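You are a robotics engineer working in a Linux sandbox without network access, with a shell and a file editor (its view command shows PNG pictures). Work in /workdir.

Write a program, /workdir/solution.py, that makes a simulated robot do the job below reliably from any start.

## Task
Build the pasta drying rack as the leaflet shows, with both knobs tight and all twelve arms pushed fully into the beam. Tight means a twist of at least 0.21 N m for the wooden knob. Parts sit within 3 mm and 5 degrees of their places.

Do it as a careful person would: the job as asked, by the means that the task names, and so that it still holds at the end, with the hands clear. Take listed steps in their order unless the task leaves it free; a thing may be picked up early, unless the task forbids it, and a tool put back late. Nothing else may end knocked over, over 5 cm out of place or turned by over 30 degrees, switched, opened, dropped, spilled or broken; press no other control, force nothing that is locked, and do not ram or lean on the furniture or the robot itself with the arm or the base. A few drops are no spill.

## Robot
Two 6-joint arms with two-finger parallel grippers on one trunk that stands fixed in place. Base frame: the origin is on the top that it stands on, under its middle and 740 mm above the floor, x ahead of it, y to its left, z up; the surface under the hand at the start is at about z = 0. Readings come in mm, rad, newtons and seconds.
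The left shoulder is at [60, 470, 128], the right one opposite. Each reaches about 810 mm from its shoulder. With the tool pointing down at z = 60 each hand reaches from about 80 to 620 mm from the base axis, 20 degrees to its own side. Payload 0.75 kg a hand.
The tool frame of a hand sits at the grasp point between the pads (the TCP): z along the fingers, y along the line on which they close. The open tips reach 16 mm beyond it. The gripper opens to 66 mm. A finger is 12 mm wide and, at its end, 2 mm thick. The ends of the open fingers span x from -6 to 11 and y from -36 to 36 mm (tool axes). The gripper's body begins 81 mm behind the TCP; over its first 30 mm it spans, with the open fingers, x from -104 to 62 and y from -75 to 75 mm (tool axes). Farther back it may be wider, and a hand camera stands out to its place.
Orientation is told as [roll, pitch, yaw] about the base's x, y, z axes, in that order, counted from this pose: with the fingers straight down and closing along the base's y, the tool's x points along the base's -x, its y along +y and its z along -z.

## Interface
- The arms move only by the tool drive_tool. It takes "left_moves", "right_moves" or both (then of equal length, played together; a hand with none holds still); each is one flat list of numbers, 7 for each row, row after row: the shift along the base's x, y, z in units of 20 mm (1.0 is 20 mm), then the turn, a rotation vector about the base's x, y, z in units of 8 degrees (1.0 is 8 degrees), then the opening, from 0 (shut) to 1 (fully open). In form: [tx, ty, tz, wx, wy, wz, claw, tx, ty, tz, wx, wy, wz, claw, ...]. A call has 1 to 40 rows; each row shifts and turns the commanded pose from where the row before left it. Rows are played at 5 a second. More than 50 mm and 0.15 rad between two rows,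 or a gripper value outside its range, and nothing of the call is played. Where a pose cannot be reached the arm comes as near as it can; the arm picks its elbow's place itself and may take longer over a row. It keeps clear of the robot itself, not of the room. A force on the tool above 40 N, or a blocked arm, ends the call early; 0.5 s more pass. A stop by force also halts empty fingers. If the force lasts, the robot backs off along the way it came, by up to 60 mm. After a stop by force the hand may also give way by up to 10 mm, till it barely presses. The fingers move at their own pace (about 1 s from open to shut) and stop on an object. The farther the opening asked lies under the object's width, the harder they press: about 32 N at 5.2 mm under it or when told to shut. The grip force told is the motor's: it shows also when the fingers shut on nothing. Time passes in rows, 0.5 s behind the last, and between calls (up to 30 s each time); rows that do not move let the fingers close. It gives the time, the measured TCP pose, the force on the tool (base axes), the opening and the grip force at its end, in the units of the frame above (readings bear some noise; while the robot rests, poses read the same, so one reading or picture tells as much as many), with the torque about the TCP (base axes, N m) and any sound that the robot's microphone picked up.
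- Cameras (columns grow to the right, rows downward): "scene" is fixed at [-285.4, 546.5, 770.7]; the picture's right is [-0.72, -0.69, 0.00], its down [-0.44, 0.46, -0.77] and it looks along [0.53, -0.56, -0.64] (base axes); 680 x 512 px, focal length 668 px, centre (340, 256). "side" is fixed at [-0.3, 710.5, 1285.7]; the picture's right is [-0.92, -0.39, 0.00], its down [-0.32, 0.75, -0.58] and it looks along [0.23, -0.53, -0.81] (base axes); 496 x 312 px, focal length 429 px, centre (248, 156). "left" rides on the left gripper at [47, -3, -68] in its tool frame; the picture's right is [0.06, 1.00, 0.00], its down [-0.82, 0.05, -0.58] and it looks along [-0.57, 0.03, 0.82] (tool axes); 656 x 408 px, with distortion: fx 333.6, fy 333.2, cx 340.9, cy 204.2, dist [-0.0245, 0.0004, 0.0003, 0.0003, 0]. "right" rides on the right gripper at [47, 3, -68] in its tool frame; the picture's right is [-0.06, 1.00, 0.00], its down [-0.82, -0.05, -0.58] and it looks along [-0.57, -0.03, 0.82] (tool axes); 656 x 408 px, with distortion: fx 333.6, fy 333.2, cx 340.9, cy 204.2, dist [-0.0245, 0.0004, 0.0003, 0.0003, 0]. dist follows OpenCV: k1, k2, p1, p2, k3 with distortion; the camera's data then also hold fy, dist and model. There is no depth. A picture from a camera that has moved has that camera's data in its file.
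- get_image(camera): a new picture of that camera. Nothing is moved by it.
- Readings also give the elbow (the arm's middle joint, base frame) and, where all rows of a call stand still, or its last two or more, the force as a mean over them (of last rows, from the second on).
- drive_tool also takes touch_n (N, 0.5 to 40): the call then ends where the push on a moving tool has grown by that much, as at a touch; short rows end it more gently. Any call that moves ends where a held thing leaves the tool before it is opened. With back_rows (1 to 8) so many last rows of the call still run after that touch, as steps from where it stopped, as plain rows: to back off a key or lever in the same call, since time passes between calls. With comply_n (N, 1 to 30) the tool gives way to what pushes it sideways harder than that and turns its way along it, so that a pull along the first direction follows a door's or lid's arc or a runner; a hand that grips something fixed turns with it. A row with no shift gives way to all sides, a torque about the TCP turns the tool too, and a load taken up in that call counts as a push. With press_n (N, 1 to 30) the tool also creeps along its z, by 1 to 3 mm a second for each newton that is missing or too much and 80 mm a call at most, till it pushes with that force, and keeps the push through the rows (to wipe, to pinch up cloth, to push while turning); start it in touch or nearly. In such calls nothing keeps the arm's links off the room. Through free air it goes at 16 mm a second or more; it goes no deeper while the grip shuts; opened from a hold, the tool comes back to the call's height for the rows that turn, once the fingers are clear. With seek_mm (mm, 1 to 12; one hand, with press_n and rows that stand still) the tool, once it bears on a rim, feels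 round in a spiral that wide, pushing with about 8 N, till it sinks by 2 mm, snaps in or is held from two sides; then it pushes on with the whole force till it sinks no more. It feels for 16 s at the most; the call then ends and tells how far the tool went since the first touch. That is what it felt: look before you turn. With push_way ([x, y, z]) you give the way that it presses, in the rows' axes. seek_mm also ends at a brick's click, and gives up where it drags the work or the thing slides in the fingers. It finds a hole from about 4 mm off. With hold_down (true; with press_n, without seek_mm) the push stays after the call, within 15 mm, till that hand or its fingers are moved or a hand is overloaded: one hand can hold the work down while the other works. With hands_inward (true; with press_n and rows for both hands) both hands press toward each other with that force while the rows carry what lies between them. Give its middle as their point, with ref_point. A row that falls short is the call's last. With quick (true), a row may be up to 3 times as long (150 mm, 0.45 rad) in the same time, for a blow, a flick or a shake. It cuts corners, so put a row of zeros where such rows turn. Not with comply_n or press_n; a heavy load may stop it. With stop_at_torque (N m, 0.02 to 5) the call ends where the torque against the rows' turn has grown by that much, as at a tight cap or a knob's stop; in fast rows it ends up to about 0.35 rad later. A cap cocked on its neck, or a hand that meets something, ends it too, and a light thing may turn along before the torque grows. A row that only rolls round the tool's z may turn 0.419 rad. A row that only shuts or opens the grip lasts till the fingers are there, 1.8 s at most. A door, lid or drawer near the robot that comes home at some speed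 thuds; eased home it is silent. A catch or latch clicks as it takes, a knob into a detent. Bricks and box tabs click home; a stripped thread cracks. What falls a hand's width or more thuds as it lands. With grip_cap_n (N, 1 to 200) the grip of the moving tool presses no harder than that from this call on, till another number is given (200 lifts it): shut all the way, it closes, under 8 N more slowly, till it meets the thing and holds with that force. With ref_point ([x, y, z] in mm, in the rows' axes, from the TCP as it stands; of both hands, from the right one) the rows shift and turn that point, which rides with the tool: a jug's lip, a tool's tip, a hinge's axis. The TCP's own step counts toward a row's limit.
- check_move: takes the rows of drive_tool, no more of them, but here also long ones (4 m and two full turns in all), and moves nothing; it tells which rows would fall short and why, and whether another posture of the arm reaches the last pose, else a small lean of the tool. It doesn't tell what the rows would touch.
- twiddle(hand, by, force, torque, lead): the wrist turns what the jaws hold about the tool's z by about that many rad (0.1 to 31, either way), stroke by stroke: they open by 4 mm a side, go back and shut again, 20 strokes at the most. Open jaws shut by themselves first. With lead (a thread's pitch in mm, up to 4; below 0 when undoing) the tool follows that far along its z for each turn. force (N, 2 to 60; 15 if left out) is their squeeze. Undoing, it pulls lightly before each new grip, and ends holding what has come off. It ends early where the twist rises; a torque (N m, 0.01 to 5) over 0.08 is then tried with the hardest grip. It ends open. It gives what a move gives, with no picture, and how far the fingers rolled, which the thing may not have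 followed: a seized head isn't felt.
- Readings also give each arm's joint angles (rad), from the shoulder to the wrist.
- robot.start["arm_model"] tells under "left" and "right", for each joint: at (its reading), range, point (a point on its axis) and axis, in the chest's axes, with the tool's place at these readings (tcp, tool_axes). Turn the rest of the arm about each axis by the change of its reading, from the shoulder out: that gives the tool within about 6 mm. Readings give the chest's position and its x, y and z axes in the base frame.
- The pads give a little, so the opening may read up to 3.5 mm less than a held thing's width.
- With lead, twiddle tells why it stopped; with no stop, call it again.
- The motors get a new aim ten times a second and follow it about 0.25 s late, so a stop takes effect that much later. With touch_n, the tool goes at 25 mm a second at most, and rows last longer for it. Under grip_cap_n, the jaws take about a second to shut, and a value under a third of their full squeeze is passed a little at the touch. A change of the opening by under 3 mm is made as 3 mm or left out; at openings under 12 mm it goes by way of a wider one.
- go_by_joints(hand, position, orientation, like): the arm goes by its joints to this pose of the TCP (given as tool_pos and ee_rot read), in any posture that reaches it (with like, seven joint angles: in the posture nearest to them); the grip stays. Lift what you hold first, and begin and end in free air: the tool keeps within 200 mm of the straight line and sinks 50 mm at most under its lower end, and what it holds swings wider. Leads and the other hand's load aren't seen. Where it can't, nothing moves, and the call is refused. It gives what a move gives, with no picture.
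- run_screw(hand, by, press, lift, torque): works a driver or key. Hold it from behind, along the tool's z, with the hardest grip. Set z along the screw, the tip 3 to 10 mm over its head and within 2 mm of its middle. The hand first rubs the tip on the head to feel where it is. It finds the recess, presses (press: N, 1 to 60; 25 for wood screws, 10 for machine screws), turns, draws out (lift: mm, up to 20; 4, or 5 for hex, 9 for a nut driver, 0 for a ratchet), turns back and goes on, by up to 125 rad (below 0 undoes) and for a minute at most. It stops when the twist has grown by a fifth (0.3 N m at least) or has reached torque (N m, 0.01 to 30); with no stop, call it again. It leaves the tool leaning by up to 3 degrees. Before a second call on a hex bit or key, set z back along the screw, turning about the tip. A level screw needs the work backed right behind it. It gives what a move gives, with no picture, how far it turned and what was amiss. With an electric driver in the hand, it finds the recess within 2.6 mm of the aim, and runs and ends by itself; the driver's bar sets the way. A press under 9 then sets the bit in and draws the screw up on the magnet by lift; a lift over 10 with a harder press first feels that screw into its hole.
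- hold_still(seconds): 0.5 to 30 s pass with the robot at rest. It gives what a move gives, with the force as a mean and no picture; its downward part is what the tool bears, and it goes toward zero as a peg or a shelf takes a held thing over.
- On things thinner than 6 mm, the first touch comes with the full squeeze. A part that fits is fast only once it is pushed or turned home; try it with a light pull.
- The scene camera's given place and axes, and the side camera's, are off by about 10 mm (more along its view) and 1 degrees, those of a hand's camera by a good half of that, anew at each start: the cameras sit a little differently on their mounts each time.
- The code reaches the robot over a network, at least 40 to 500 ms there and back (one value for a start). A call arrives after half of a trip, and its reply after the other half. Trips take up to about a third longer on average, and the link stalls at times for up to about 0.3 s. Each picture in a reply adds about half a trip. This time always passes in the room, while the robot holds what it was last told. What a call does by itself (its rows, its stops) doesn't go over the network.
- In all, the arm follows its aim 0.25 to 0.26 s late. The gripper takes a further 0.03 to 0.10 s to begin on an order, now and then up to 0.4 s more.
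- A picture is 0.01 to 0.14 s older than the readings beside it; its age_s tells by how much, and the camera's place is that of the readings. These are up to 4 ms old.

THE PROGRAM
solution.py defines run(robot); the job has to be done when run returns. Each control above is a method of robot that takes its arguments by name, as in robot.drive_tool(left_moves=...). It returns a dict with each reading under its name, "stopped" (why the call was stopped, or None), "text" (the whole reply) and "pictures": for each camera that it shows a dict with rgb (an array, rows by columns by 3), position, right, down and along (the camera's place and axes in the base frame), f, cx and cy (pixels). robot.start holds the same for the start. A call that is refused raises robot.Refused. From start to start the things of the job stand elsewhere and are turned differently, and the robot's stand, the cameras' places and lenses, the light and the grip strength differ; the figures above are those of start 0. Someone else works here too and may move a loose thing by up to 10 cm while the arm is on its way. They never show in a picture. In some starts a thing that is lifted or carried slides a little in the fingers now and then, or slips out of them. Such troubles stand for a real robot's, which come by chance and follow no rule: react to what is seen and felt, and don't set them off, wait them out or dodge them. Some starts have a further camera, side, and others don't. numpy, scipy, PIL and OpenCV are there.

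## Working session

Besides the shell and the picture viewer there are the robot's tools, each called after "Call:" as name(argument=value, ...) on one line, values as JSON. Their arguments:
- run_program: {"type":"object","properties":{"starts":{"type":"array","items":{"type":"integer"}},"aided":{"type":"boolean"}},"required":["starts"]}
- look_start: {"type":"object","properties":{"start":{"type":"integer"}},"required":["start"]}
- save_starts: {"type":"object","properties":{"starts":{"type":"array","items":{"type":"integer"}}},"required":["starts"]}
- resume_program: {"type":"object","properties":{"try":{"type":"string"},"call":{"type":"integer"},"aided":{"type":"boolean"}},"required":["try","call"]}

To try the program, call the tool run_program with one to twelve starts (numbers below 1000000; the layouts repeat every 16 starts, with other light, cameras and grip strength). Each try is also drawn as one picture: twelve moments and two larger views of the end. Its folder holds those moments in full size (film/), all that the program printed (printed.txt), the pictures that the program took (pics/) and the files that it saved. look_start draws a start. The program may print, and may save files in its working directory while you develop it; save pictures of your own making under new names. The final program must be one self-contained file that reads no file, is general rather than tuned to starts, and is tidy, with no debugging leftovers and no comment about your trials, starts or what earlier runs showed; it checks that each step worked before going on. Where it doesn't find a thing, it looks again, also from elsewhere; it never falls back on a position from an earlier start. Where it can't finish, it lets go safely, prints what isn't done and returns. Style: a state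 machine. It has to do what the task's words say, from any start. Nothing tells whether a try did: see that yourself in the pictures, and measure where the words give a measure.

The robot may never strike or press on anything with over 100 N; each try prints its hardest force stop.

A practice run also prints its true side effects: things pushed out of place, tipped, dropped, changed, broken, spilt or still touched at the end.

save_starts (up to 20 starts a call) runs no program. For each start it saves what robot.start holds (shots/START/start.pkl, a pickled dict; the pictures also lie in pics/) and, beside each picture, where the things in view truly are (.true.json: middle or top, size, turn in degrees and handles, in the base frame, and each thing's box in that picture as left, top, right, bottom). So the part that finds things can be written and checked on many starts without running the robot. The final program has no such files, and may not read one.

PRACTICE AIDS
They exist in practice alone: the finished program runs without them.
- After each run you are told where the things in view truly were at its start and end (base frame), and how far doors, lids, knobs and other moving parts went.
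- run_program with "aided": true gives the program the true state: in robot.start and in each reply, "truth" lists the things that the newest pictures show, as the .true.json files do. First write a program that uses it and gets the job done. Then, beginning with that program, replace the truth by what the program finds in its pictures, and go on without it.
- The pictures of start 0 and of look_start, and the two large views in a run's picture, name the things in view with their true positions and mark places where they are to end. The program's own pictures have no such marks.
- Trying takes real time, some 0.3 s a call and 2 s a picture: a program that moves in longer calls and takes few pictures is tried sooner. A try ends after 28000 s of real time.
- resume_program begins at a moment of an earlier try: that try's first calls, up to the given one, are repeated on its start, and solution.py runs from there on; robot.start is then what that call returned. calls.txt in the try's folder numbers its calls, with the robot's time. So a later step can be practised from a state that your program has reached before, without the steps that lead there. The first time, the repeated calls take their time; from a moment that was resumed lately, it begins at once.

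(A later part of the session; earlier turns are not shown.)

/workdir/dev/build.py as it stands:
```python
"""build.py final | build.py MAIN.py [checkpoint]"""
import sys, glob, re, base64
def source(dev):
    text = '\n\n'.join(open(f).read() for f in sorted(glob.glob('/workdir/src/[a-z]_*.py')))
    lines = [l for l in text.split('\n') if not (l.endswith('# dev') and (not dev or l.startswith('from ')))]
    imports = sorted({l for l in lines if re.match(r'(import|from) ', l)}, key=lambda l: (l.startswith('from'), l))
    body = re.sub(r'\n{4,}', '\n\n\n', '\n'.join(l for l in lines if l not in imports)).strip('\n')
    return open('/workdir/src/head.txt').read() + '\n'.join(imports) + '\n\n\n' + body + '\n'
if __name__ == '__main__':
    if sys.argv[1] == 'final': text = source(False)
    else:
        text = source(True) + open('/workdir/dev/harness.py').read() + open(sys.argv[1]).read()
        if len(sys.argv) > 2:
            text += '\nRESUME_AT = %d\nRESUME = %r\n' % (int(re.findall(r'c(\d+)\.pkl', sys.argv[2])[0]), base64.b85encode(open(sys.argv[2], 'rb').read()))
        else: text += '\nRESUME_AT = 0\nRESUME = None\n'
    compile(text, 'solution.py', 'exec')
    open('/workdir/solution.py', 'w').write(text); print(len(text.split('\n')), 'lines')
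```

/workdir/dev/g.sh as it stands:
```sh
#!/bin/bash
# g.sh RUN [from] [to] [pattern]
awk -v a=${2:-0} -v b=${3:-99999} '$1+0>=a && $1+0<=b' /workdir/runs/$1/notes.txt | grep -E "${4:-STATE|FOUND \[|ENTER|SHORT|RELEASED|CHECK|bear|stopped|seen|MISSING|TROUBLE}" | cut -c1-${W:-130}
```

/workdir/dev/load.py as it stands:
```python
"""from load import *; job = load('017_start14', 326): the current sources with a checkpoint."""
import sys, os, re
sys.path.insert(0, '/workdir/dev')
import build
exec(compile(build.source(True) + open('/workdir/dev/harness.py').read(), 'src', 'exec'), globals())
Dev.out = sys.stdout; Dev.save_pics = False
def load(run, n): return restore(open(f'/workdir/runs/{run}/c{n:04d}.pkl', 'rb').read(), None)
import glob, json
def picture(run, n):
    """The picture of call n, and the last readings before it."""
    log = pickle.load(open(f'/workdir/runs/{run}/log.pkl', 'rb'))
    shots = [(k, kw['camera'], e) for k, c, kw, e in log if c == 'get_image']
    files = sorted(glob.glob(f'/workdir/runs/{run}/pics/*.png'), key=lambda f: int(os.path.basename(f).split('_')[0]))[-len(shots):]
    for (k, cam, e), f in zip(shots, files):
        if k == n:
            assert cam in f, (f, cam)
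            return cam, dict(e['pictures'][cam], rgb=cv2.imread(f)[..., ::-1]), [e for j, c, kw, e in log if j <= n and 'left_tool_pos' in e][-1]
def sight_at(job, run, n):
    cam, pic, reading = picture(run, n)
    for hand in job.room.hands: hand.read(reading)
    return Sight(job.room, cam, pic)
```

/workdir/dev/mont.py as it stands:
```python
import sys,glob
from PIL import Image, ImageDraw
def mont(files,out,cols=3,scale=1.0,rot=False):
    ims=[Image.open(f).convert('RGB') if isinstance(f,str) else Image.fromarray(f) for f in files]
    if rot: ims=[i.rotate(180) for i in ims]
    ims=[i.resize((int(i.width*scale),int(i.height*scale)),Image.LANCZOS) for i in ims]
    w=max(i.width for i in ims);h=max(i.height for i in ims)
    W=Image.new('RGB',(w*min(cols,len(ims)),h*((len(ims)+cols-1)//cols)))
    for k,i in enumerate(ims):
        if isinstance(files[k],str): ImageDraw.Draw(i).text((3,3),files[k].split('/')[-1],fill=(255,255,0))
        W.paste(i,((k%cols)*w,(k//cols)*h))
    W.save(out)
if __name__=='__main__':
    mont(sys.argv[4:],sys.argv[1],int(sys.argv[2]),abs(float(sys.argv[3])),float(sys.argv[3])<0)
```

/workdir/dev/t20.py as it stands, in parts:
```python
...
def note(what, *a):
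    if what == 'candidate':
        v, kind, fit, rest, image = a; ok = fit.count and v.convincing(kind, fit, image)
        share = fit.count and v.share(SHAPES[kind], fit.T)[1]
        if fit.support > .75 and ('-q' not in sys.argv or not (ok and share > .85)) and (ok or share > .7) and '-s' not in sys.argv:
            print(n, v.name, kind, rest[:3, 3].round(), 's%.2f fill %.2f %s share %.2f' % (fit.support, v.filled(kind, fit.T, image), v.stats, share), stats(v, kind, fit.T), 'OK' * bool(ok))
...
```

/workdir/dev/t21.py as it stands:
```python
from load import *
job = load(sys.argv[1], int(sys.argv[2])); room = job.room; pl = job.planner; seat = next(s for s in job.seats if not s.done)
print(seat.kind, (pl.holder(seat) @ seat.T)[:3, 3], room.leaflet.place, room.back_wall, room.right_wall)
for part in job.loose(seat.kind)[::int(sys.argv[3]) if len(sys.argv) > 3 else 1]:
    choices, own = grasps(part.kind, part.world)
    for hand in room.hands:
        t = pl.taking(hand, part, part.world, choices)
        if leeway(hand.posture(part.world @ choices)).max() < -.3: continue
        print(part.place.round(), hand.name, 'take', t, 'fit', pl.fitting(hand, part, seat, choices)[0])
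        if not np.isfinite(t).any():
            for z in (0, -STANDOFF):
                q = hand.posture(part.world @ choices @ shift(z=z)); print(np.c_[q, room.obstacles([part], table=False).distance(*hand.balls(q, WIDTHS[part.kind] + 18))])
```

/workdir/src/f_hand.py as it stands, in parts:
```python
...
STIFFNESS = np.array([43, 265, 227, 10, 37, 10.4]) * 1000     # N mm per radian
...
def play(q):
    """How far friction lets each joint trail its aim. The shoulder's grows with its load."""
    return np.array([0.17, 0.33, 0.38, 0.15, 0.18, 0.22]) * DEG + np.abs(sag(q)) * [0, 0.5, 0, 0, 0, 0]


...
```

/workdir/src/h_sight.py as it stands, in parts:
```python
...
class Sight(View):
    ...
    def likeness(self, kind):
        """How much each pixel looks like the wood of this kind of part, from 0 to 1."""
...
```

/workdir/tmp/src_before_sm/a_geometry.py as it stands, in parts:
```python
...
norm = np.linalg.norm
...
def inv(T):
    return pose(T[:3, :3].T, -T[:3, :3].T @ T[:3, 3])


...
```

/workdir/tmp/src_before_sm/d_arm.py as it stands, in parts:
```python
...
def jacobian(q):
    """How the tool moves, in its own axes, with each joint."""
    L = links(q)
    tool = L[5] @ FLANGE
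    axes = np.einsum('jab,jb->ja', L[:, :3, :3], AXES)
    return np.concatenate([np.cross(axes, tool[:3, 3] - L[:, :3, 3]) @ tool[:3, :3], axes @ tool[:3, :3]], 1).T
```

```bash
cd /workdir && for s in 26 21 24; do echo == $s; W=150 dev/g.sh 038_start$s 0 22 "candidate" | grep -v "share \(1.0\|0.9\|0.8[6-9]\).* FOUND" | sed 's/  candidate//' | head -32; done; cat dev/t20.py
```

```text
== 26
0  scene beam [240.  33.  13.] s0.75 fill 1.00  share 0.57 
0  scene post [ 357. -316.   15.] s0.98 fill 1.00 warm 1.00 spill 0.04 lighter 0.21 share 0.74 FOUND
0  scene post [ 287. -148.   15.] s0.74 fill 0.50  share 0.96 
0  scene foot [ 420. -445.   15.] s0.70 fill 0.49  share 1.00 
2  right base [ 396. -148.   15.] s0.99 fill 0.96 warm 0.98 spill 0.00 lighter 0.38 share 0.75 FOUND
2  right beam [386. -96.  13.] s0.73 fill 0.11  share 0.96 
2  right post [ 402. -130.   15.] s0.72 fill 0.93  share 0.88 
2  right post [411. -58.  15.] s0.84 fill 0.70  share 0.74 
2  right post [ 398. -326.   15.] s0.87 fill 0.75  share 0.57 
4  right post [ 367. -325.   15.] s1.00 fill 1.00 warm 1.00 spill 0.00 lighter 0.32 share 0.52 FOUND
4  right arm [ 326. -332.   19.] s0.73 fill 1.00  share 0.70 
6  right beam [262.   5.  13.] s0.96 fill 0.73  share 0.42 
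6  right arm [ 322. -307.   19.] s0.96 fill 1.00 warm 1.00 spill 0.00 lighter 0.44 share 0.51 FOUND
6  right arm [ 247. -529.   19.] s0.77 fill 0.50  share 0.73 
6  right arm [ 284. -554.   19.] s0.81 fill 0.60  share 0.54 
6  right knob [ 199. -560.   11.] s0.91 fill 0.00  share 0.46 
6  right knob [ 291. -540.   11.] s0.85 fill 0.00  share 0.54 
8  right arm [ 544. -705.   19.] s0.74 fill 1.00  share 1.00 
8  right arm [ 440. -698.   19.] s0.84 fill 0.91 warm 0.26 spill 0.06 lighter -0.39 share 1.00 
8  right arm [ 201. -518.   19.] s0.75 fill 0.67  share 0.83 
10  right arm [ 584. -705.   19.] s0.75 fill 1.00  share 0.84 
10  right knob [ 421. -605.   11.] s0.82 fill 1.00 warm 0.23 spill 0.05 lighter -0.05 share 1.00 
10  right knob [ 771. -308.   11.] s0.73 fill 1.00  share 1.00 
15  left beam [269.  25.  13.] s0.97 fill 0.54  share 0.78 
17  left arm [567. 222.  19.] s1.00 fill 1.00 warm 0.96 spill 0.00 lighter 0.30 share 0.81 FOUND
17  left arm [479. 226.  19.] s0.98 fill 1.00 warm 0.96 spill 0.00 lighter 0.25 share 0.79 FOUND
19  left arm [490. 184.  19.] s0.84 fill 0.80  share 0.86 
21  left beam [272.  27.  13.] s0.97 fill 0.54  share 0.72 
== 21
0  scene beam [ 92. -67.  13.] s0.74 fill 1.00  share 0.57 
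0  scene post [313. -71.  15.] s0.90 fill 0.70  share 0.71 
0  scene foot [141. -62.  15.] s1.00 fill 1.00 warm 0.97 spill 0.00 lighter -0.39 share 0.84 FOUND
0  scene foot [460. 111.  15.] s0.73 fill 0.44  share 0.95 
0  scene foot [294. 105.  15.] s0.90 fill 1.00 warm 1.00 spill 0.00 lighter -0.58 share 0.43 FOUND
2  right post [392. -69.  15.] s0.87 fill 1.00 warm 0.95 spill 0.00 lighter 0.42 share 0.67 FOUND
4  right beam [105. -60.  13.] s0.71 fill 1.00  share 0.41 
4  right post [341. -67.  15.] s0.98 fill 1.00 warm 0.97 spill 0.00 lighter 0.51 share 0.57 FOUND
4  right foot [160. -60.  15.] s0.99 fill 0.97 warm 0.92 spill 0.00 lighter -0.16 share 0.60 FOUND
6  right arm [373. -73.  19.] s0.81 fill 0.00  share 0.60 
6  right knob [ 365. -482.   11.] s0.77 fill 1.00  share 0.56 
6  right knob [ 325. -510.   11.] s0.78 fill 0.00  share 0.56 
13  left beam [389.  84.  13.] s0.96 fill 1.00 warm 1.00 spill 0.00 lighter -0.15 share 0.57 FOUND
13  left post [351. -68.  15.] s0.99 fill 1.00 warm 0.98 spill 0.00 lighter 0.42 share 0.57 FOUND
13  left foot [425.  72.  15.] s0.79 fill 1.00  share 0.92 
13  left arm [448. 180.  19.] s0.88 fill 0.78  share 0.82 
13  left arm [488. 172.  19.] s0.78 fill 0.62  share 0.76 
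13  left knob [495. 155.  11.] s0.81 fill 1.00 warm 0.72 spill 0.10 lighter -0.05 share 1.00 
13  left knob [495. 195.  11.] s0.77 fill 0.00  share 0.58 
15  left beam [381.  85.  13.] s0.97 fill 1.00 warm 0.99 spill 0.00 lighter 0.09 share 0.80 FOUND
15  left post [385. -71.  15.] s0.80 fill 0.83  share 0.82 
15  left foot [429.  80.  15.] s0.80 fill 1.00 warm 1.00 spill 0.47 lighter 0.01 share 1.00 
15  left foot [331.  89.  15.] s0.80 fill 1.00 warm 0.98 spill 0.50 lighter 0.05 share 0.93 
15  left arm [370. 188.  19.] s0.97 fill 1.00 warm 0.93 spill 0.00 lighter 0.18 share 0.67 FOUND
15  left arm [328. 187.  19.] s0.91 fill 0.78  share 0.87 
15  left arm [410. 185.  19.] s1.00 fill 1.00 warm 0.93 spill 0.00 lighter 0.23 share 0.40 FOUND
15  left arm [362. -73.  19.] s0.90 fill 0.73  share 1.00 
15  left knob [248. -60.  11.] s0.77 fill 1.00  share 0.54 
15  left knob [365. 252.  11.] s0.88 fill 0.00  share 0.42 
15  left knob [418. 200.  11.] s0.71 fill 0.00  share 0.47 
17  left post [358. -71.  15.] s0.95 fill 1.00 warm 0.98 spill 0.04 lighter 0.13 share 0.74 FOUND
17  left foot [145. -42.  15.] s0.97 fill 1.00 warm 1.00 spill 0.00 lighter -0.93 share 0.53 FOUND
== 24
0  scene post [ 134. -783.   15.] s0.74 fill 0.67  share 0.74 
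2  right knob [ 116. -330.   11.] s0.89 fill 1.00 warm 1.00 spill 0.01 lighter 0.17 share 0.68 FOUND
6  right arm [ 287. -518.   19.] s0.94 fill 0.89 warm 0.94 spill 0.00 lighter 0.24 share 0.83 FOUND
6  right knob [ 336. -490.   11.] s0.73 fill 1.00  share 0.92 
6  right knob [ 286. -562.   11.] s0.82 fill 1.00 warm 0.56 spill 0.25 lighter 0.06 share 0.46 
8  right arm [ 581. -650.   19.] s0.98 fill 0.91 warm 0.23 spill 0.02 lighter -0.51 share 1.00 
8  right arm [ 401. -650.   19.] s0.74 fill 1.00  share 1.00 
8  right arm [ 206. -556.   19.] s1.00 fill 1.00 warm 0.97 spill 0.00 lighter 0.36 share 0.75 FOUND
8  right knob [ 204. -500.   11.] s0.81 fill 0.00  share 0.59 
8  right knob [ 201. -592.   11.] s0.70 fill 1.00  share 0.75 
10  right arm [ 624. -650.   19.] s1.00 fill 0.82 warm 0.84 spill 0.11 lighter -0.85 share 0.97 
10  right knob [ 429. -522.   11.] s0.71 fill 1.00  share 1.00 
13  left arm [321. 194.  19.] s0.79 fill 1.00  share 0.89 
15  left arm [251. 240.  19.] s0.95 fill 1.00 warm 0.94 spill 0.00 lighter 0.31 share 0.63 FOUND
15  left arm [212. 237.  19.] s0.95 fill 1.00 warm 0.97 spill 0.00 lighter 0.48 share 0.50 FOUND
17  left arm [249. 263.  19.] s0.81 fill 0.89 warm 0.81 spill 0.00 lighter 0.24 share 0.84 FOUND
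21  left arm [217. 237.  19.] s0.97 fill 1.00 warm 1.00 spill 0.01 lighter 0.43 share 0.58 FOUND
"""Replays the pictures of a survey."""
from load import *
import load as L
def stats(v, kind, T):
    inside = v.silhouette(SHAPES[kind], T); core = (cv2.erode(inside, np.ones((3, 3))) > 0) & ~v.hidden
    if not core.any(): return ''
    tones = [np.median(t[core]) for t in v.tone()]
    return 'L %.2f W %.2f Y %.3f' % tuple(tones)
def note(what, *a):
    if what == 'candidate':
        v, kind, fit, rest, image = a; ok = fit.count and v.convincing(kind, fit, image)
        share = fit.count and v.share(SHAPES[kind], fit.T)[1]
        if fit.support > .75 and ('-q' not in sys.argv or not (ok and share > .85)) and (ok or share > .7) and '-s' not in sys.argv:
            print(n, v.name, kind, rest[:3, 3].round(), 's%.2f fill %.2f %s share %.2f' % (fit.support, v.filled(kind, fit.T, image), v.stats, share), stats(v, kind, fit.T), 'OK' * bool(ok))
L.note = note
for run in sys.argv[1:]:
    if run[0] == '-': continue
    start = pickle.load(open(f'/workdir/shots/{run.split("start")[1]}/start.pkl', 'rb')); room = Room(start); n = 0
    scene = Sight(room, 'scene', start['pictures']['scene']); scene.find_leaflet(); scene.discover(BIG); scene.find_walls()
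    for hand in room.hands: Sight(room, hand.name, start['pictures'][hand.name]).follow_fingers(hand)
    for n, c, kw, e in pickle.load(open(f'/workdir/runs/{run}/log.pkl', 'rb'))[:22]:
        if c == 'get_image':
            s = sight_at(types.SimpleNamespace(room=room), run, n); s.follow_fingers(room.hands[s.name == 'right']); s.follow_all(room.parts); s.discover(COUNTS)
    print('==', run, [len(room.all(k)) for k in COUNTS], [(k, p.round()) for k, p in room.hints if room.missing(k)])
```

```bash
cd /workdir/dev && cat > t28.py <<'E'
from load import *
import mont
job = load('038_start26', 22); ims = []
for n in (15, 21):
    s = sight_at(job, '038_start26', n)
    ims += [s.rgb.astype(np.uint8), np.repeat((np.clip(s.likeness('beam'), 0, 1) * 255).astype(np.uint8)[..., None], 3, 2)]
mont.mont(ims, '/workdir/tmp/a.png', 2, 0.8)
E
python3 t28.py
```

```text
(no output)
```

View /workdir/tmp/a.png

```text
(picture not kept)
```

```bash
cd /workdir; W=150 dev/g.sh 038_start26 0 22 "candidate.*foot"; echo; W=150 dev/g.sh 038_start27 0 40 "candidate.*knob.*FOUND"; cd dev; python3 t21.py 038_start27 536 | cut -c1-100 | head -3; python3 crop.py 2>&1 | tail -3; cat crop.py; cat ../src/b_shapes.py | sed -n 1,146p
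```

```text
0   candidate scene foot [ 155. -183.   15.] s0.99 fill 1.00 warm 1.00 spill 0.00 lighter -0.42 share 1.00 FOUND
0   candidate scene foot [207.  48.  15.] s0.80 fill 1.00 warm 1.00 spill 0.18 lighter -0.23 share 0.86 FOUND
0   candidate scene foot [ 321. -433.   15.] s0.86 fill 0.98 warm 1.00 spill 0.12 lighter -0.34 share 1.00 FOUND
0   candidate scene foot [ 420. -445.   15.] s0.70 fill 0.49  share 1.00 

2   candidate right knob [ 510. -254.   11.] s0.96 fill 1.00 warm 1.00 spill 0.00 lighter 0.43 share 1.00 FOUND
8   candidate right knob [ 502. -372.   11.] s0.96 fill 1.00 warm 1.00 spill 0.00 lighter 0.21 share 1.00 FOUND
knob [188.08 -90.36 267.19] [ 548.1  -188.05    0.  ] 754.5443905886019 -682.0
[163.  60.  11.] left take [0.21 0.19 0.24 0.3   inf 0.17 0.15 0.27 0.22  inf 0.16 0.17  inf 0.16  i
 0.15 0.21  inf 0.17  inf 0.16 0.42  inf 0.26  inf 0.36 0.28  inf 0.27  inf 0.35 0.21 0.87 0.22  inf
    out, cols, scale = sys.argv[1], int(sys.argv[2]), float(sys.argv[3]); x0, y0, x1, y1 = map(int, sys.argv[4:8]); ims = []
                       ~~~~~~~~^^^
IndexError: list index out of range
"""crop.py out.png cols scale x0 y0 x1 y1 files..."""
import sys, cv2, numpy as np, os
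out, cols, scale = sys.argv[1], int(sys.argv[2]), float(sys.argv[3]); x0, y0, x1, y1 = map(int, sys.argv[4:8]); ims = []
for f in sys.argv[8:]:
    im = cv2.resize(cv2.imread(f)[y0:y1, x0:x1], None, fx=scale, fy=scale, interpolation=cv2.INTER_CUBIC)
    cv2.putText(im, os.path.basename(f), (3, 14), 0, .45, (0, 255, 255), 1); ims.append(im)
while len(ims) % cols: ims.append(0 * ims[0])
cv2.imwrite(out, np.vstack([np.hstack(ims[i:i + cols]) for i in range(0, len(ims), cols)]))
from a_geometry import *  # dev


# ---------------------------------------------------------------- the parts' shapes

class Shape:
    """Edges to look for, and solids that hide things, in a part's own axes."""

    def __init__(self):
        self.lines = []   # from, to, the normals of the two faces, the way to the darker side
        self.rings = []   # centre, outward axis, radius, the slopes of the two faces, whether it rims a dark hole
        self.cones = []   # from, to, the radius at either
        self.rods = []    # from, to, radius
        self.boxes = []   # low corner, high corner

    def line(self, a, b, n1, n2, dark=(0, 0, 0)):
        self.lines.append(np.array([a, b, n1, n2, dark], float))

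    def box(self, low, high):
        self.boxes.append(np.array([low, high], float))

    def prism(self, outline, half):
        """Edges of a counter-clockwise (x, z) outline drawn out along y."""
        points = [np.array([x, 0, z], float) for x, z in outline]
        sides = list(zip(points, points[1:] + points[:1]))
        normals = [unit(np.cross(EY, b - a)) for a, b in sides]
        for i, (a, b) in enumerate(sides):
            self.line(a - half * EY, a + half * EY, normals[i], normals[i - 1])
            for s in (-1, 1):
                self.line(a + s * half * EY, b + s * half * EY, normals[i], s * EY)

    def block(self, x0, x1, half, z0, z1):
        self.prism([(x0, z0), (x1, z0), (x1, z1), (x0, z1)], half)
        self.box((x0, -half, z0), (x1, half, z1))

    def ring(self, centre, axis, radius, slopes=(0, 90), hole=False):
        self.rings.append((np.array(centre, float), np.array(axis, float), radius, np.multiply(slopes, DEG), hole))

    def rod(self, a, b, radius, bevel):
        a, b = np.array(a, float), np.array(b, float)
        self.rods.append((a, b, radius))
        self.cones.append((a, b, radius, radius))
        self.ring(a, unit(a - b), radius - bevel)
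        self.ring(b, unit(b - a), radius - bevel)

    def balls(self):
        """Rows of x, y, z and radius that roughly fill the shape."""
        out = []
        for low, high in self.boxes:
            radius = min(high - low) / 2
            counts = np.ceil((high - low - 2 * radius) / (1.6 * radius) - 0.01).astype(int) + 1
            grid = np.meshgrid(*[np.linspace(a + radius, b - radius, n) for a, b, n in zip(low, high, counts)])
            out += [(*p, 1.25 * radius) for p in np.reshape(grid, (3, -1)).T]
        for a, b, radius in self.rods:
            inset = min(radius, norm(b - a) / 2) * unit(b - a)
            out += [(*p, 1.2 * radius) for p in np.linspace(a + inset, b - inset, int(norm(b - a) / 14) + 1)]
        return np.array(out)


# Long parts lie along their own x. Outer sizes are those that show, a little inside the rounded edges.
SLOT_X, POST_X = 105.0, 46.0
ARM_XS = (-115.0, -69.0, -23.0, 23.0, 69.0, 115.0)
TENON, STUD = 22.0, 40.0


def base_shape():
    s = Shape()
    a, b, end, m = SLOT_X - 15.35, SLOT_X + 15.2, 134.2, 10.05
    s.prism([(-end, -14.3), (end, -14.3), (end, 15), (b, 15), (b, 0.4), (a, 0.4), (a, 15),
             (-a, 15), (-a, 0.4), (-b, 0.4), (-b, 15), (-end, 15)], 34.7)
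    for x0, x1, top in ((-end, end, 0.4), (-a, a, 15), (b, end, 15), (-end, -b, 15)):
        s.box((x0, -34.7, -14.3), (x1, 34.7, top))
    for x in (-POST_X, POST_X):
        for out in (EX, EY, -EX, -EY):
            middle, along = np.array([x, 0, 15]) + m * out, np.cross(EZ, out)
            s.line(middle - m * along, middle + m * along, EZ, EZ, -out)
    return s


def foot_shape():
    s = Shape()
    n, end, low, high = 35.4, 79.7, -14.3, 14.7
    s.prism([(-end, low), (-n, low), (-n, -0.6), (n, -0.6), (n, low), (end, low), (end, high), (-end, high)], 14.55)
    for x0, x1, bottom in ((-end, end, -0.6), (-end, -n, low), (n, end, low)):
        s.box((x0, -14.55, bottom), (x1, 14.55, high))
    return s


def post_shape():
    s = Shape()
    s.block(-99.7, 99.7, 14.7, -14.7, 14.7)
    s.block(-100 - TENON, -99.7, 9.85, -9.85, 9.85)
    s.rod((99.7, 0, 0), (99.7 + STUD, 0, 0), 3.8, 0.7)
    return s


def beam_shape():
    s = Shape()
    s.block(-134.7, 134.7, 19.45, -12.7, 12.4)
    for side in (-1, 1):
        for x in (-POST_X, POST_X):
            s.ring((x, 0, 12.9 * side), side * EZ, 4.35, hole=True)
        for x in ARM_XS:
            s.ring((x, 20.2 * side, 0), side * EY, 4.95, hole=True)
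    return s


def knob_shape():
    s = Shape()
    s.rods.append((-11 * EZ, 11 * EZ, 14.0))
    s.cones += [(-11 * EZ, 9.5 * EZ, 14.0, 14.0), (11.5 * EZ, 16.8 * EZ, 13.2, 7.0)]
    s.ring(-11 * EZ, -EZ, 13.9)
    for z, radius, slopes in ((9.5, 14.0, (0, 22)), (11.5, 13.2, (22, 49)), (16.8, 7.0, (49, 90))):
        s.ring(z * EZ, EZ, radius, slopes)
    return s


def arm_shape():
    s = Shape()
    s.rod((-75, 0, 0), (75, 0, 0), 4.9, 0.4)
    return s


def leaflet_shape():
    """The sheet, leaning back from its lower edge."""
    s = Shape()
    half, top = 210 * EY, np.array([148.5, 0, 257])
    front = unit(np.cross(top, EY))
    for a, b, dark in ((-half, half, -top), (half, half + top, EY), (-half, top - half, -EY), (top - half, top + half, top)):
        s.line(a + 2 * EZ, b + 2 * EZ, front, front, dark)
    return s


def finger_shape(gap):
    """The straight edges that the fingers show to their own camera, in tool axes."""
    s = Shape()
    for side in (-1, 1):
        for a, b, dark in (((8.78, 1.85, 15.4), (16.99, 20.39, -26.1), (0, -side, -1)),
                           ((0.0, -0.05, 15.85), (7.8, -0.05, 15.85), (0, side, 0)),
                           ((-1.36, -0.06, 15.4), (-19.12, 4.93, -33.1), (0, side, 0))):
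            s.line(*[(x, side * (gap / 2 + y), z) for x, y, z in (a, b)], EX, EX, dark)
    return s


SHAPES = {'base': base_shape(), 'foot': foot_shape(), 'post': post_shape(), 'beam': beam_shape(),
          'knob': knob_shape(), 'arm': arm_shape(), 'leaflet': leaflet_shape()}
```

```bash
cd /workdir && W=140 dev/g.sh 038_start27 218 560 "STATE|TROUBLE|CHECK|ENTER|SHORT|candidate.*FOUND|TWIST" | grep -v "STATE \(choose\|recover\)" | awk '!/TWIST/ || /0\.[1-9]/' | cut -c1-110 | head -40;  W=140 dev/g.sh 038_start27 0 218 "STATE (set|search)"; cd dev; python3 t21.py 038_start27 536 | tr -s ' ' | cut -c1-400
```

```text
218 TROUBLE no free way for the right arm
221 STATE shift_rack beam 4
248 STATE set_aside beam 4
264 STATE fetch beam 4
273 STATE insert beam 4
274 TROUBLE stopped in row 4 (right hand): the force on the tool passed its limit at 40 N (the readings are fr
286 STATE fetch beam 4
297 STATE insert beam 4
298 TROUBLE stopped in row 4 (right hand): the force on the tool passed its limit at 40 N (the readings are fr
311 STATE fetch beam 4
323 STATE insert beam 4
324 TROUBLE stopped in row 4 (right hand): the force on the tool passed its limit at 42 N (the readings are fr
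338 STATE fetch beam 4
351 STATE insert beam 4
352 TROUBLE stopped in row 4 (right hand): the force on the tool passed its limit at 40 N (the readings are fr
364 STATE fetch beam 4
376 STATE insert beam 4
393 ENTER beam [1.4 -0.9 -3.4 | 5.4 0.3 -0.4]
406 ENTER beam [-0.9 -0.6 -5.5 | -0.6 0.1 -2.1]
406 STATE fasten beam 4
416 SHORT 1.120704358272043
419 STATE check beam 4
421 CHECK beam True [-1.0 0.3 1.9 | -0.2 0.0 0.6] short 1.9 +- 0.5
421 STATE mend beam 4
430 STATE check beam 4
432 CHECK beam True [-1.2 -0.4 1.4 | -0.6 -0.0 0.5] short 1.4 +- 0.4
432 STATE fetch knob 5
445 STATE insert knob 5
462 ENTER knob [-0.2 0.3 -6.8 | 0.0 -0.2 -0.4]
462 STATE fasten knob 5
531 TWIST [0.   0.   0.   0.   0.   0.   0.   0.31]
534 STATE check knob 5
536 CHECK knob True [-0.5 -0.0 -0.5 | -0.2 -0.3 -0.0] short -0.5 +- 0.6
536 TROUBLE no hand can take the knob
542 TROUBLE no hand can take the knob
545 TROUBLE no hand can take the knob
548 TROUBLE no hand can take the knob
551 TROUBLE no hand can take the knob
554 TROUBLE no hand can take the knob
557 TROUBLE no hand can take the knob
22 STATE search foot 0
24 STATE search foot 0
26 STATE search foot 0
28 STATE search foot 0
30 STATE search foot 0
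33 STATE search foot 0
35 STATE set_aside foot 0
84 STATE set_aside foot 1
knob [188.08 -90.36 267.19] [ 548.1 -188.05 0. ] 754.5443905886019 -682.0
[163. 60. 11.] left take [0.21 0.19 0.24 0.3 inf 0.17 0.15 0.27 0.22 inf 0.16 0.17 inf 0.16 inf 0.53 0.26 inf 0.37 inf inf 0.28 inf 0.37 inf 0.23 0.22 0.86 0.28 inf 0.21 inf 0.18 inf 0.2 0.2 inf 0.15 inf
 0.15 0.21 inf 0.17 inf 0.16 0.42 inf 0.26 inf 0.36 0.28 inf 0.27 inf 0.35 0.21 0.87 0.22 inf 0.28] fit [inf inf inf inf inf inf inf inf inf inf inf inf inf inf inf inf inf inf inf inf inf inf inf inf inf inf inf inf inf inf inf inf inf inf inf inf inf inf inf inf inf inf inf inf inf inf inf inf inf
 inf inf inf inf inf inf inf inf inf inf inf]
[163. 60. 11.] right take [inf inf inf inf inf inf inf inf inf inf inf inf inf inf inf inf inf inf inf inf inf inf inf inf inf inf inf inf inf inf inf inf inf inf inf inf inf inf inf inf inf inf inf inf inf inf inf inf inf
 inf inf inf inf inf inf inf inf inf inf inf] fit [0.52 inf inf inf inf 0.51 inf inf inf inf 0.52 inf inf inf inf 0.52 inf inf inf inf 0.51 inf inf inf inf 0.52 inf inf inf inf 0.52 inf inf inf inf 0.51 inf inf inf
 inf 0.52 inf inf inf inf 0.52 inf inf inf inf 0.51 inf inf inf inf 0.52 inf inf inf inf]
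[[ 1.39 0.77 1.07 -0.01 1.28 1.47 -41.85]
 [ 1.23 0.9 0.89 0.4 1.49 1.26 -59.39]
 [ 1.55 0.76 1.17 -0.47 1.22 1.79 -22.53]
 [ 1.14 1.09 0.67 0.7 1.72 1.22 -36.86]
 [ 1.66 0.83 1.19 -0.83 1.3 2.03 -25.64]
 [ 1.39 0.77 1.07 -0.01 1.28 0.95 -41.85]
 [ 1.28 1.25 0.2 0.31 1.98 0.92 -50.3 ]
 [ 1.52 0.61 1.44 -0.48 0.87 1.34 -36.11]
 [ 1.21 1.32 0.2 0.57 2.17 0.98 -46.71]
 [ 1.63 0.6 1.63 -1.05 0.79 1.9 -17.93]
 [ 1.39 0.77 1.07 -0.01 1.28 0.42 -41.85]
 [ 1.34 1.25 0.2 0.13 2.08 0.42 -35.87]
 [ 1.45 0.52 1.6 -0.29 0.61 0.68 -46.84]
 [ 1.32 1.32 0.2 0.25 2.34 0.47 -42.34]
 [ 1.5 0.47 1.88 -1.37 0.29 1.77 -22.18]
 [ 1.39 0.77 1.07 -0.01 1.28 -0.1 -41.85]
 [ 1.41 1.25 0.2 -0.09 2.09 -0.1 -6.44]
 [ 1.35 0.51 1.62 0.16 0.57 -0.26 -58.2 ]
 [ 1.43 1.33 0.2 -0.17 2.36 -0.13 -15.21]
 [ 1.31 0.45 1.91 1.45 0.16 -1.56 -44.68]
 [ 1.39 0.77 1.07 -0.01 1.28 -0.63 -41.84]
 [ 1.48 1.25 0.2 -0.29 2.01 -0.61 4.01]
 [ 1.26 0.58 1.49 0.43 0.79 -1.01 -51.1 ]
 [ 1.53 1.32 0.2 -0.52 2.22 -0.67 -1.79]
 [ 1.16 0.56 1.71 1.1 0.66 -1.68 -37.55]
 [ 1.39 0.77 1.07 -0.01 1.28 -1.15 -41.84]
 [ 1.53 0.96 0.77 -0.4 1.59 -0.98 -33.21]
 [ 1.22 0.71 1.25 0.46 1.12 -1.5 -63.35]
 [ 1.62 1.32 0.2 -0.73 1.97 -1.1 -15.89]
 [ 1.11 0.76 1.32 0.85 1.16 -1.81 -52.1 ]
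 [ 1.39 0.77 1.07 -0.01 1.28 -1.67 -41.83]
 [ 1.55 0.76 1.17 -0.47 1.22 -1.35 -22.51]
 [ 1.23 0.9 0.89 0.4 1.49 -1.88 -59.37]
 [ 1.66 0.83 1.19 -0.83 1.3 -1.11 -25.67]
 [ 1.14 1.09 0.67 0.7 1.72 -1.92 -36.88]
 [ 1.39 0.77 1.07 -0.01 1.28 -2.2 -41.83]
 [ 1.52 0.61 1.44 -0.48 0.87 -1.8 -36.09]
 [ 1.28 1.25 0.2 0.31 1.98 -2.22 -50.3 ]
 [ 1.63 0.6 1.63 -1.05 0.79 -1.24 -46.41]
 [ 1.21 1.32 0.2 0.57 2.17 -2.17 -46.72]
 [ 1.39 0.77 1.07 -0.01 1.28 -2.72 -41.83]
 [ 1.45 0.52 1.6 -0.29 0.61 -2.47 -46.84]
 [ 1.34 1.25 0.2 0.13 2.08 -2.72 -35.88]
 [ 1.5 0.47 1.88 -1.37 0.29 -1.37 -24.77]
 [ 1.32 1.32 0.2 0.25 2.34 -2.68 -42.35]
 [ 1.39 0.77 1.07 -0.01 1.28 3.04 -41.83]
 [ 1.35 0.51 1.62 0.16 0.57 2.88 -58.19]
 [ 1.41 1.25 0.2 -0.09 2.09 3.04 -6.46]
 [ 1.31 0.45 1.91 1.45 0.16 1.58 -44.7 ]
 [ 1.43 1.33 0.2 -0.17 2.36 3.01 -10.25]
 [ 1.39 0.77 1.07 -0.01 1.28 2.52 -41.83]
 [ 1.26 0.58 1.49 0.43 0.79 2.13 -51.12]
 [ 1.48 1.25 0.2 -0.29 2.01 2.53 4. ]
 [ 1.16 0.56 1.71 1.1 0.66 1.46 -37.52]
 [ 1.53 1.32 0.2 -0.52 2.22 2.47 1.32]
 [ 1.39 0.77 1.07 -0.01 1.28 1.99 -41.84]
 [ 1.22 0.71 1.25 0.46 1.12 1.64 -63.37]
 [ 1.53 0.96 0.77 -0.4 1.59 2.16 -33.23]
 [ 1.11 0.76 1.32 0.85 1.16 1.33 -52.1 ]
 [ 1.62 1.32 0.2 -0.73 1.97 2.04 -15.86]]
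[[ 1.39 0.72 0.93 -0.01 1.47 1.47 -6.16]
 [ 1.18 0.93 0.62 0.4 1.73 1.31 -49.54]
 [ 1.61 0.69 1.08 -0.45 1.38 1.77 8.86]
 [ 1.06 1.24 0.2 0.74 2. 1.38 -45.36]
 [ 1.75 0.78 1.1 -0.79 1.45 2. -54.07]
 [ 1.39 0.72 0.93 -0.01 1.47 0.95 -6.16]
 [ 1.24 1.16 0.2 0.31 2.08 0.92 -60.87]
 [ 1.58 0.47 1.45 -0.45 1.01 1.33 -0.53]
 [ 1.17 1.25 0.2 0.57 2.25 0.98 -30.1 ]
 [ 1.73 0.45 1.69 -0.98 0.91 1.87 -29.07]
 [ 1.39 0.72 0.93 -0.01 1.47 0.42 -6.16]
 [ 1.33 1.16 0.2 0.13 2.17 0.42 -42.61]
 [ 1.48 0.35 1.66 -0.27 0.73 0.66 -20.39]
 [ 1.3 1.26 0.2 0.25 2.41 0.47 -46.98]
 [ 1.56 0.25 2.03 -1.2 0.35 1.63 -12.31]
 [ 1.39 0.72 0.93 -0.01 1.47 -0.1 -6.16]
 [ 1.42 1.17 0.2 -0.09 2.18 -0.1 -31.66]
 [ 1.33 0.33 1.68 0.15 0.69 -0.25 -36.76]
 [ 1.44 1.26 0.2 -0.17 2.43 -0.13 3.8 ]
 [ 1.28 0.22 2.08 1.17 0.2 -1.29 -35.1 ]
 [ 1.39 0.72 0.93 -0.01 1.47 -0.63 -6.16]
 [ 1.51 1.16 0.2 -0.3 2.11 -0.61 -25.98]
 [ 1.22 0.43 1.52 0.4 0.92 -1. -33.19]
 [ 1.57 1.26 0.2 -0.53 2.3 -0.67 14.92]
 [ 1.07 0.39 1.81 1.01 0.76 -1.64 -36.94]
 [ 1.39 0.72 0.93 -0.01 1.47 -1.15 -6.16]
 [ 1.58 1.14 0.2 -0.43 1.97 -1.09 -9.48]
 [ 1.17 0.62 1.19 0.44 1.28 -1.48 -27.69]
 [ 1.69 1.24 0.2 -0.73 2.07 -1.1 -34.94]
 [ 1.01 0.68 1.28 0.8 1.3 -1.79 -57.1 ]
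 [ 1.39 0.72 0.93 -0.01 1.47 -1.67 -6.16]
 [ 1.61 0.69 1.08 -0.45 1.38 -1.38 4.5 ]
 [ 1.18 0.93 0.62 0.4 1.73 -1.83 -49.49]
 [ 1.75 0.78 1.1 -0.79 1.45 -1.14 -54.1 ]
 [ 1.06 1.24 0.2 0.74 2. -1.77 -45.36]
 [ 1.39 0.72 0.93 -0.01 1.47 -2.2 -6.16]
 [ 1.58 0.47 1.45 -0.45 1.01 -1.82 -5.52]
 [ 1.24 1.16 0.2 0.31 2.07 -2.22 -60.88]
 [ 1.73 0.45 1.69 -0.98 0.91 -1.27 -33.94]
 [ 1.17 1.25 0.2 0.57 2.25 -2.17 -30.1 ]
 [ 1.39 0.72 0.93 -0.01 1.47 -2.72 -6.16]
 [ 1.48 0.35 1.66 -0.27 0.73 -2.48 -20.4 ]
 [ 1.33 1.16 0.2 0.13 2.17 -2.72 -42.61]
 [ 1.56 0.25 2.03 -1.2 0.35 -1.51 -12.3 ]
 [ 1.3 1.26 0.2 0.25 2.41 -2.68 -46.99]
 [ 1.39 0.72 0.93 -0.01 1.47 3.04 -6.16]
 [ 1.33 0.33 1.68 0.15 0.69 2.89 -36.79]
 [ 1.42 1.17 0.2 -0.09 2.18 3.04 -31.67]
 [ 1.28 0.22 2.08 1.17 0.2 1.85 -35.1 ]
 [ 1.44 1.26 0.2 -0.17 2.43 3.01 3.79]
 [ 1.39 0.72 0.93 -0.01 1.47 2.52 -6.16]
 [ 1.22 0.43 1.52 0.4 0.92 2.15 -33.18]
 [ 1.51 1.16 0.2 -0.3 2.11 2.53 -26. ]
 [ 1.07 0.39 1.81 1.01 0.76 1.5 -36.94]
 [ 1.57 1.26 0.2 -0.53 2.3 2.47 11.47]
 [ 1.39 0.72 0.93 -0.01 1.47 1.99 -6.16]
 [ 1.17 0.62 1.19 0.44 1.28 1.66 -27.7 ]
 [ 1.58 1.14 0.2 -0.43 1.97 2.05 -9.51]
 [ 1.01 0.68 1.28 0.8 1.3 1.35 -57.08]
 [ 1.69 1.24 0.2 -0.73 2.07 2.04 -34.91]]
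```

```bash
cd /workdir/dev && cat > t29.py <<'E'
from load import *
def phantom(q, way=None):
    A = np.linalg.inv(jacobian(q).T)[:3] * play(q) * STIFFNESS
    if way is not None: return A @ way
    signs = np.array(np.meshgrid(*[[-1, 1]] * 6)).reshape(6, -1)
    return norm(A @ signs, axis=0).max()
def Q(e, h): s = 1 if h == 'left' else -1; return np.array(e[h + '_joint angles'])[[0, 1, 3, 4, 5, 6]] * [-s, 1, 1, -s, 1, -s]
rows = []
for f in sorted(glob.glob('../runs/038_*/log.pkl')):
    last = None
    for n, c, kw, e in pickle.load(open(f, 'rb')):
        for h in ('left', 'right'):
            if h + '_moves' in kw:
                q = Q(e, h); rows.append((phantom(q), norm(e[h + '_ft_force'])))
                if e['stopped'] and 'force' in e['stopped']: print(f[12:19], n, len(kw[h + '_moves']) // 7, 'from', Q(last, h), '%.0f' % phantom(Q(last, h)), 'at', q, '%.0f' % phantom(q), e[h + '_tool_pos'], last[h + '_ft_force'])
        if 'clock' in e: last = e
rows = np.array(rows)
for lo in range(5, 70, 5):
    k = (rows[:, 0] > lo) & (rows[:, 0] <= lo + 5)
    if k.any(): print(lo, k.sum(), np.percentile(rows[k, 1], [50, 95, 100]))
E
python3 t29.py; W=130 ./g.sh 038_start25 1098 1124 "STATE|drive_tool" | sed -e "s/drive_tool {'right_moves'://" -e 's/M\[.*gap/gap/' | head -14
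```

```text
start25 1108 1 from [-0.16 -0.35  2.85  1.51  0.32 -1.82] 18 at [-0.17 -0.35  2.85  1.52  0.33 -1.84] 17 [311.2, -447.7, 37.6] [-13.5, 0.3, 27.3]
start25 1122 1 from [-0.17 -0.3   2.82  1.56  0.34 -1.92] 17 at [-0.17 -0.3   2.81  1.52  0.34 -1.85] 17 [321.7, -446.5, 37.4] [-15.1, -0.3, 36.2]
start27 274 13 from [ 1.52  1.02  0.43 -0.01  1.33  0.11] 109 at [ 1.51  0.96  0.52 -0.05  1.31  0.2 ] 82 [107.3, 176.1, 93.1] [-1.0, -22.1, -4.2]
start27 298 13 from [ 1.51  1.01  0.46 -0.02  1.3   0.12] 98 at [ 1.51  0.94  0.51 -0.07  1.33  0.24] 83 [113.9, 173.4, 106.1] [-1.7, -26.2, -4.3]
start27 324 13 from [ 1.52  1.02  0.46 -0.02  1.31  0.12] 100 at [ 1.52  0.93  0.54 -0.07  1.32  0.23] 75 [106.8, 172.7, 103.4] [-0.1, -20.2, -4.8]
start27 352 13 from [ 1.51  1.04  0.41 -0.02  1.33  0.11] 121 at [ 1.5   0.95  0.46 -0.08  1.37  0.28] 99 [119.7, 172.7, 116.3] [-1.2, -21.1, -2.4]
10 1441 [ 7.18 10.92 26.09]
15 2214 [ 7.78 14.66 39.22]
20 1629 [ 8.66 16.96 25.82]
25 453 [13.57 19.19 23.76]
30 675 [10.77 21.94 24.69]
35 204 [15.79 24.56 28.84]
40 99 [16.77 23.47 29.14]
45 53 [20.14 28.69 30.77]
50 41 [19.51 24.32 25.66]
55 33 [20.96 31.77 34.36]
60 24 [19.77 33.54 34.11]
65 5 [16.63 32.43 33.55]
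1098 drive_tool {'left_moves': 14} t1764.0 p[313.1, 535.5, 309.9] F[7.7, 1.4, 4.7] gap66.0 
1099  18} t1768.4 p[315.4, -169.5, 349.3] F[0.6, -0.6, -6.5] gap65.8 
1100 STATE choose arm 17
1100 STATE fetch arm 18
1101  27} t1775.0 p[268.1, -458.4, 83.6] F[6.4, -0.7, 1.9] gap65.8 
1103  6} t1777.2 p[289.0, -451.8, 53.4] F[-0.1, -2.2, 3.8] gap27.9 
1105  10} t1780.2 p[308.5, -448.2, 37.5] F[-7.0, -0.5, 7.6] gap28.1 
1106  1} t1781.0 p[310.2, -448.2, 37.0] F[-6.2, -2.2, 18.6] gap27.9 
1107  1} t1782.0 p[310.3, -448.1, 36.5] F[-13.5, 0.3, 27.3] gap27.7 
1108  1} t1783.0 p[311.2, -447.7, 37.6] F[0.9, 2.1, -0.6] gap27.5 stops so far: 1
1108 STATE recover arm 18
1109  1} t1783.9 p[311.2, -447.7, 37.7] F[1.0, 2.3, 0.8] gap27.7 stops so far: 1, 
1110  14} t1787.4 p[283.9, -455.2, 71.7] F[3.1, 2.8, -6.9] gap27.9 stops so far: 
1111  9} t1789.8 p[317.9, -444.8, 307.7] F[-5.0, -0.7, -8.1] gap27.9 stops so far: 1
```

```bash
cd /workdir; W=120 dev/g.sh 038_start25 1022 1140 "STATE (f|s|i)|TROUBLE|candidate.*FOUND" | cut -c1-125; cd runs/038_start25; ls v10[23]* v110* v113* | tr '\n' ' '
```

```text
1026 STATE fetch arm 17
1029 TROUBLE the arm is not where it was
1032 STATE search arm 17
1034   candidate right arm [ 287. -447.   19.] s0.96 fill 1.00 warm 0.98 spill 0.00 lighter 0.22 share 1.00 FOUND
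1034 STATE search arm 17
1036 STATE search arm 17
1038   candidate right arm [ 457. -577.    5.] s1.00 fill 1.00 warm 0.98 spill 0.00 lighter 0.36 share 0.74 FOUND
1038 STATE search arm 17
1040 STATE search arm 17
1042   candidate right arm [ 465. -563.    5.] s0.99 fill 1.00 warm 0.95 spill 0.00 lighter 0.41 share 0.60 FOUND
1042 STATE search arm 17
1044 TROUBLE a part is nowhere to be seen: arm
1047 STATE search arm 17
1049 STATE search arm 17
1051 STATE search arm 17
1053 STATE search arm 17
1055 STATE search arm 17
1058   candidate right arm [ 454. -578.   19.] s0.99 fill 1.00 warm 0.99 spill 0.01 lighter 0.46 share 0.60 FOUND
1058 STATE search arm 17
1060   candidate right arm [ 455. -576.   19.] s1.00 fill 1.00 warm 0.98 spill 0.10 lighter 0.27 share 1.00 FOUND
1060 STATE fetch arm 17
1068 STATE insert arm 17
1091 STATE fasten arm 17
1100 STATE fetch arm 18
1108 TROUBLE stopped in row 1 (right hand): the force on the tool passed its limit at 48 N (the readings are from after 
1113 STATE fetch arm 18
1122 TROUBLE stopped in row 1 (right hand): the force on the tool passed its limit at 50 N (the readings are from after 
1127 STATE fetch arm 18
1140 STATE insert arm 18
v1020_right.jpg v1026_right.jpg v1029_right.jpg v1032_right.jpg v1034_right.jpg v1036_right.jpg v1038_right.jpg v1100_right.jpg v1102_right.jpg v1104_right.jpg v1130_right.jpg v1132_right.jpg 
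```

```bash
cd /workdir/runs/038_start25; python3 ../../dev/mont.py /workdir/tmp/a.png 3 0.45 v0008_right.jpg v1029_right.jpg v1034_right.jpg v1060_right.jpg v1102_right.jpg v1104_right.jpg; cd ../..; W=120 dev/g.sh 038_start25 700 1030 "STATE fetch"; W=120 dev/g.sh 038_start25 1026 1029 "follow|drive"
```

```text
740 STATE fetch arm 11
783 STATE fetch arm 12
850 STATE fetch arm 13
893 STATE fetch arm 14
936 STATE fetch arm 15
979 STATE fetch arm 16
1026 STATE fetch arm 17
1026   follow right beam 11 n110 s0.91 ok  [-1.9 -8.6 0.0 | 1.6 -0.2 -0.7] chi 13
1026   follow right arm 17 n107 s0.99 ok  [-1.5 2.2 -0.3 | -0.0 0.1 1.7] chi 3
1026   follow right arm 18 n108 s0.98 ok  [-0.9 0.4 -0.8 | 0.0 0.1 -0.1] chi 5
1026   follow right arm 20 n101 s0.95 ok  [-0.6 0.6 -0.4 | 0.0 0.1 0.5] chi 2
1026   follow right post 13 n30 s0.98 ok  [0.0 0.8 0.4 | 0.1 0.1 -0.4] chi 2
1026   follow right arm 19 n91 s0.99 ok  [-0.1 0.6 -0.2 | 0.0 -0.1 0.3] chi 4
1026   follow right arm 24 n53 s0.96 ok  [-0.0 -1.3 -0.1 | 0.1 0.1 -0.6] chi 5
1026   follow right knob 21 n37 s0.99 ok  [0.1 -0.4 -0.4 | 0.0 -0.0 -0.0] chi 5
1026   follow right post 29 n41 s0.94 ok  [-0.2 0.2 -0.7 | 0.0 -0.2 0.1] chi 11
1026   follow right arm 23 n50 s0.99 ok  [0.0 -0.7 -0.2 | 0.0 0.0 -0.3] chi 4
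1027 drive_tool {'right_moves': 40} t1628.9 p[297.7, -449.0, 100.9] F[1.3, 0.8, 4.4] M[-0.24, 0.17, 0.02] gap66.0 
1028 drive_tool {'right_moves': 4} t1630.3 p[290.0, -459.6, 82.5] F[0.6, 0.8, 4.8] M[-0.2, 0.27, -0.04] gap66.0 
1029   follow right arm 16 n67 s0.43 NO  [0.1 -1.9 0.0 | -0.1 0.0 0.3] chi 7
```

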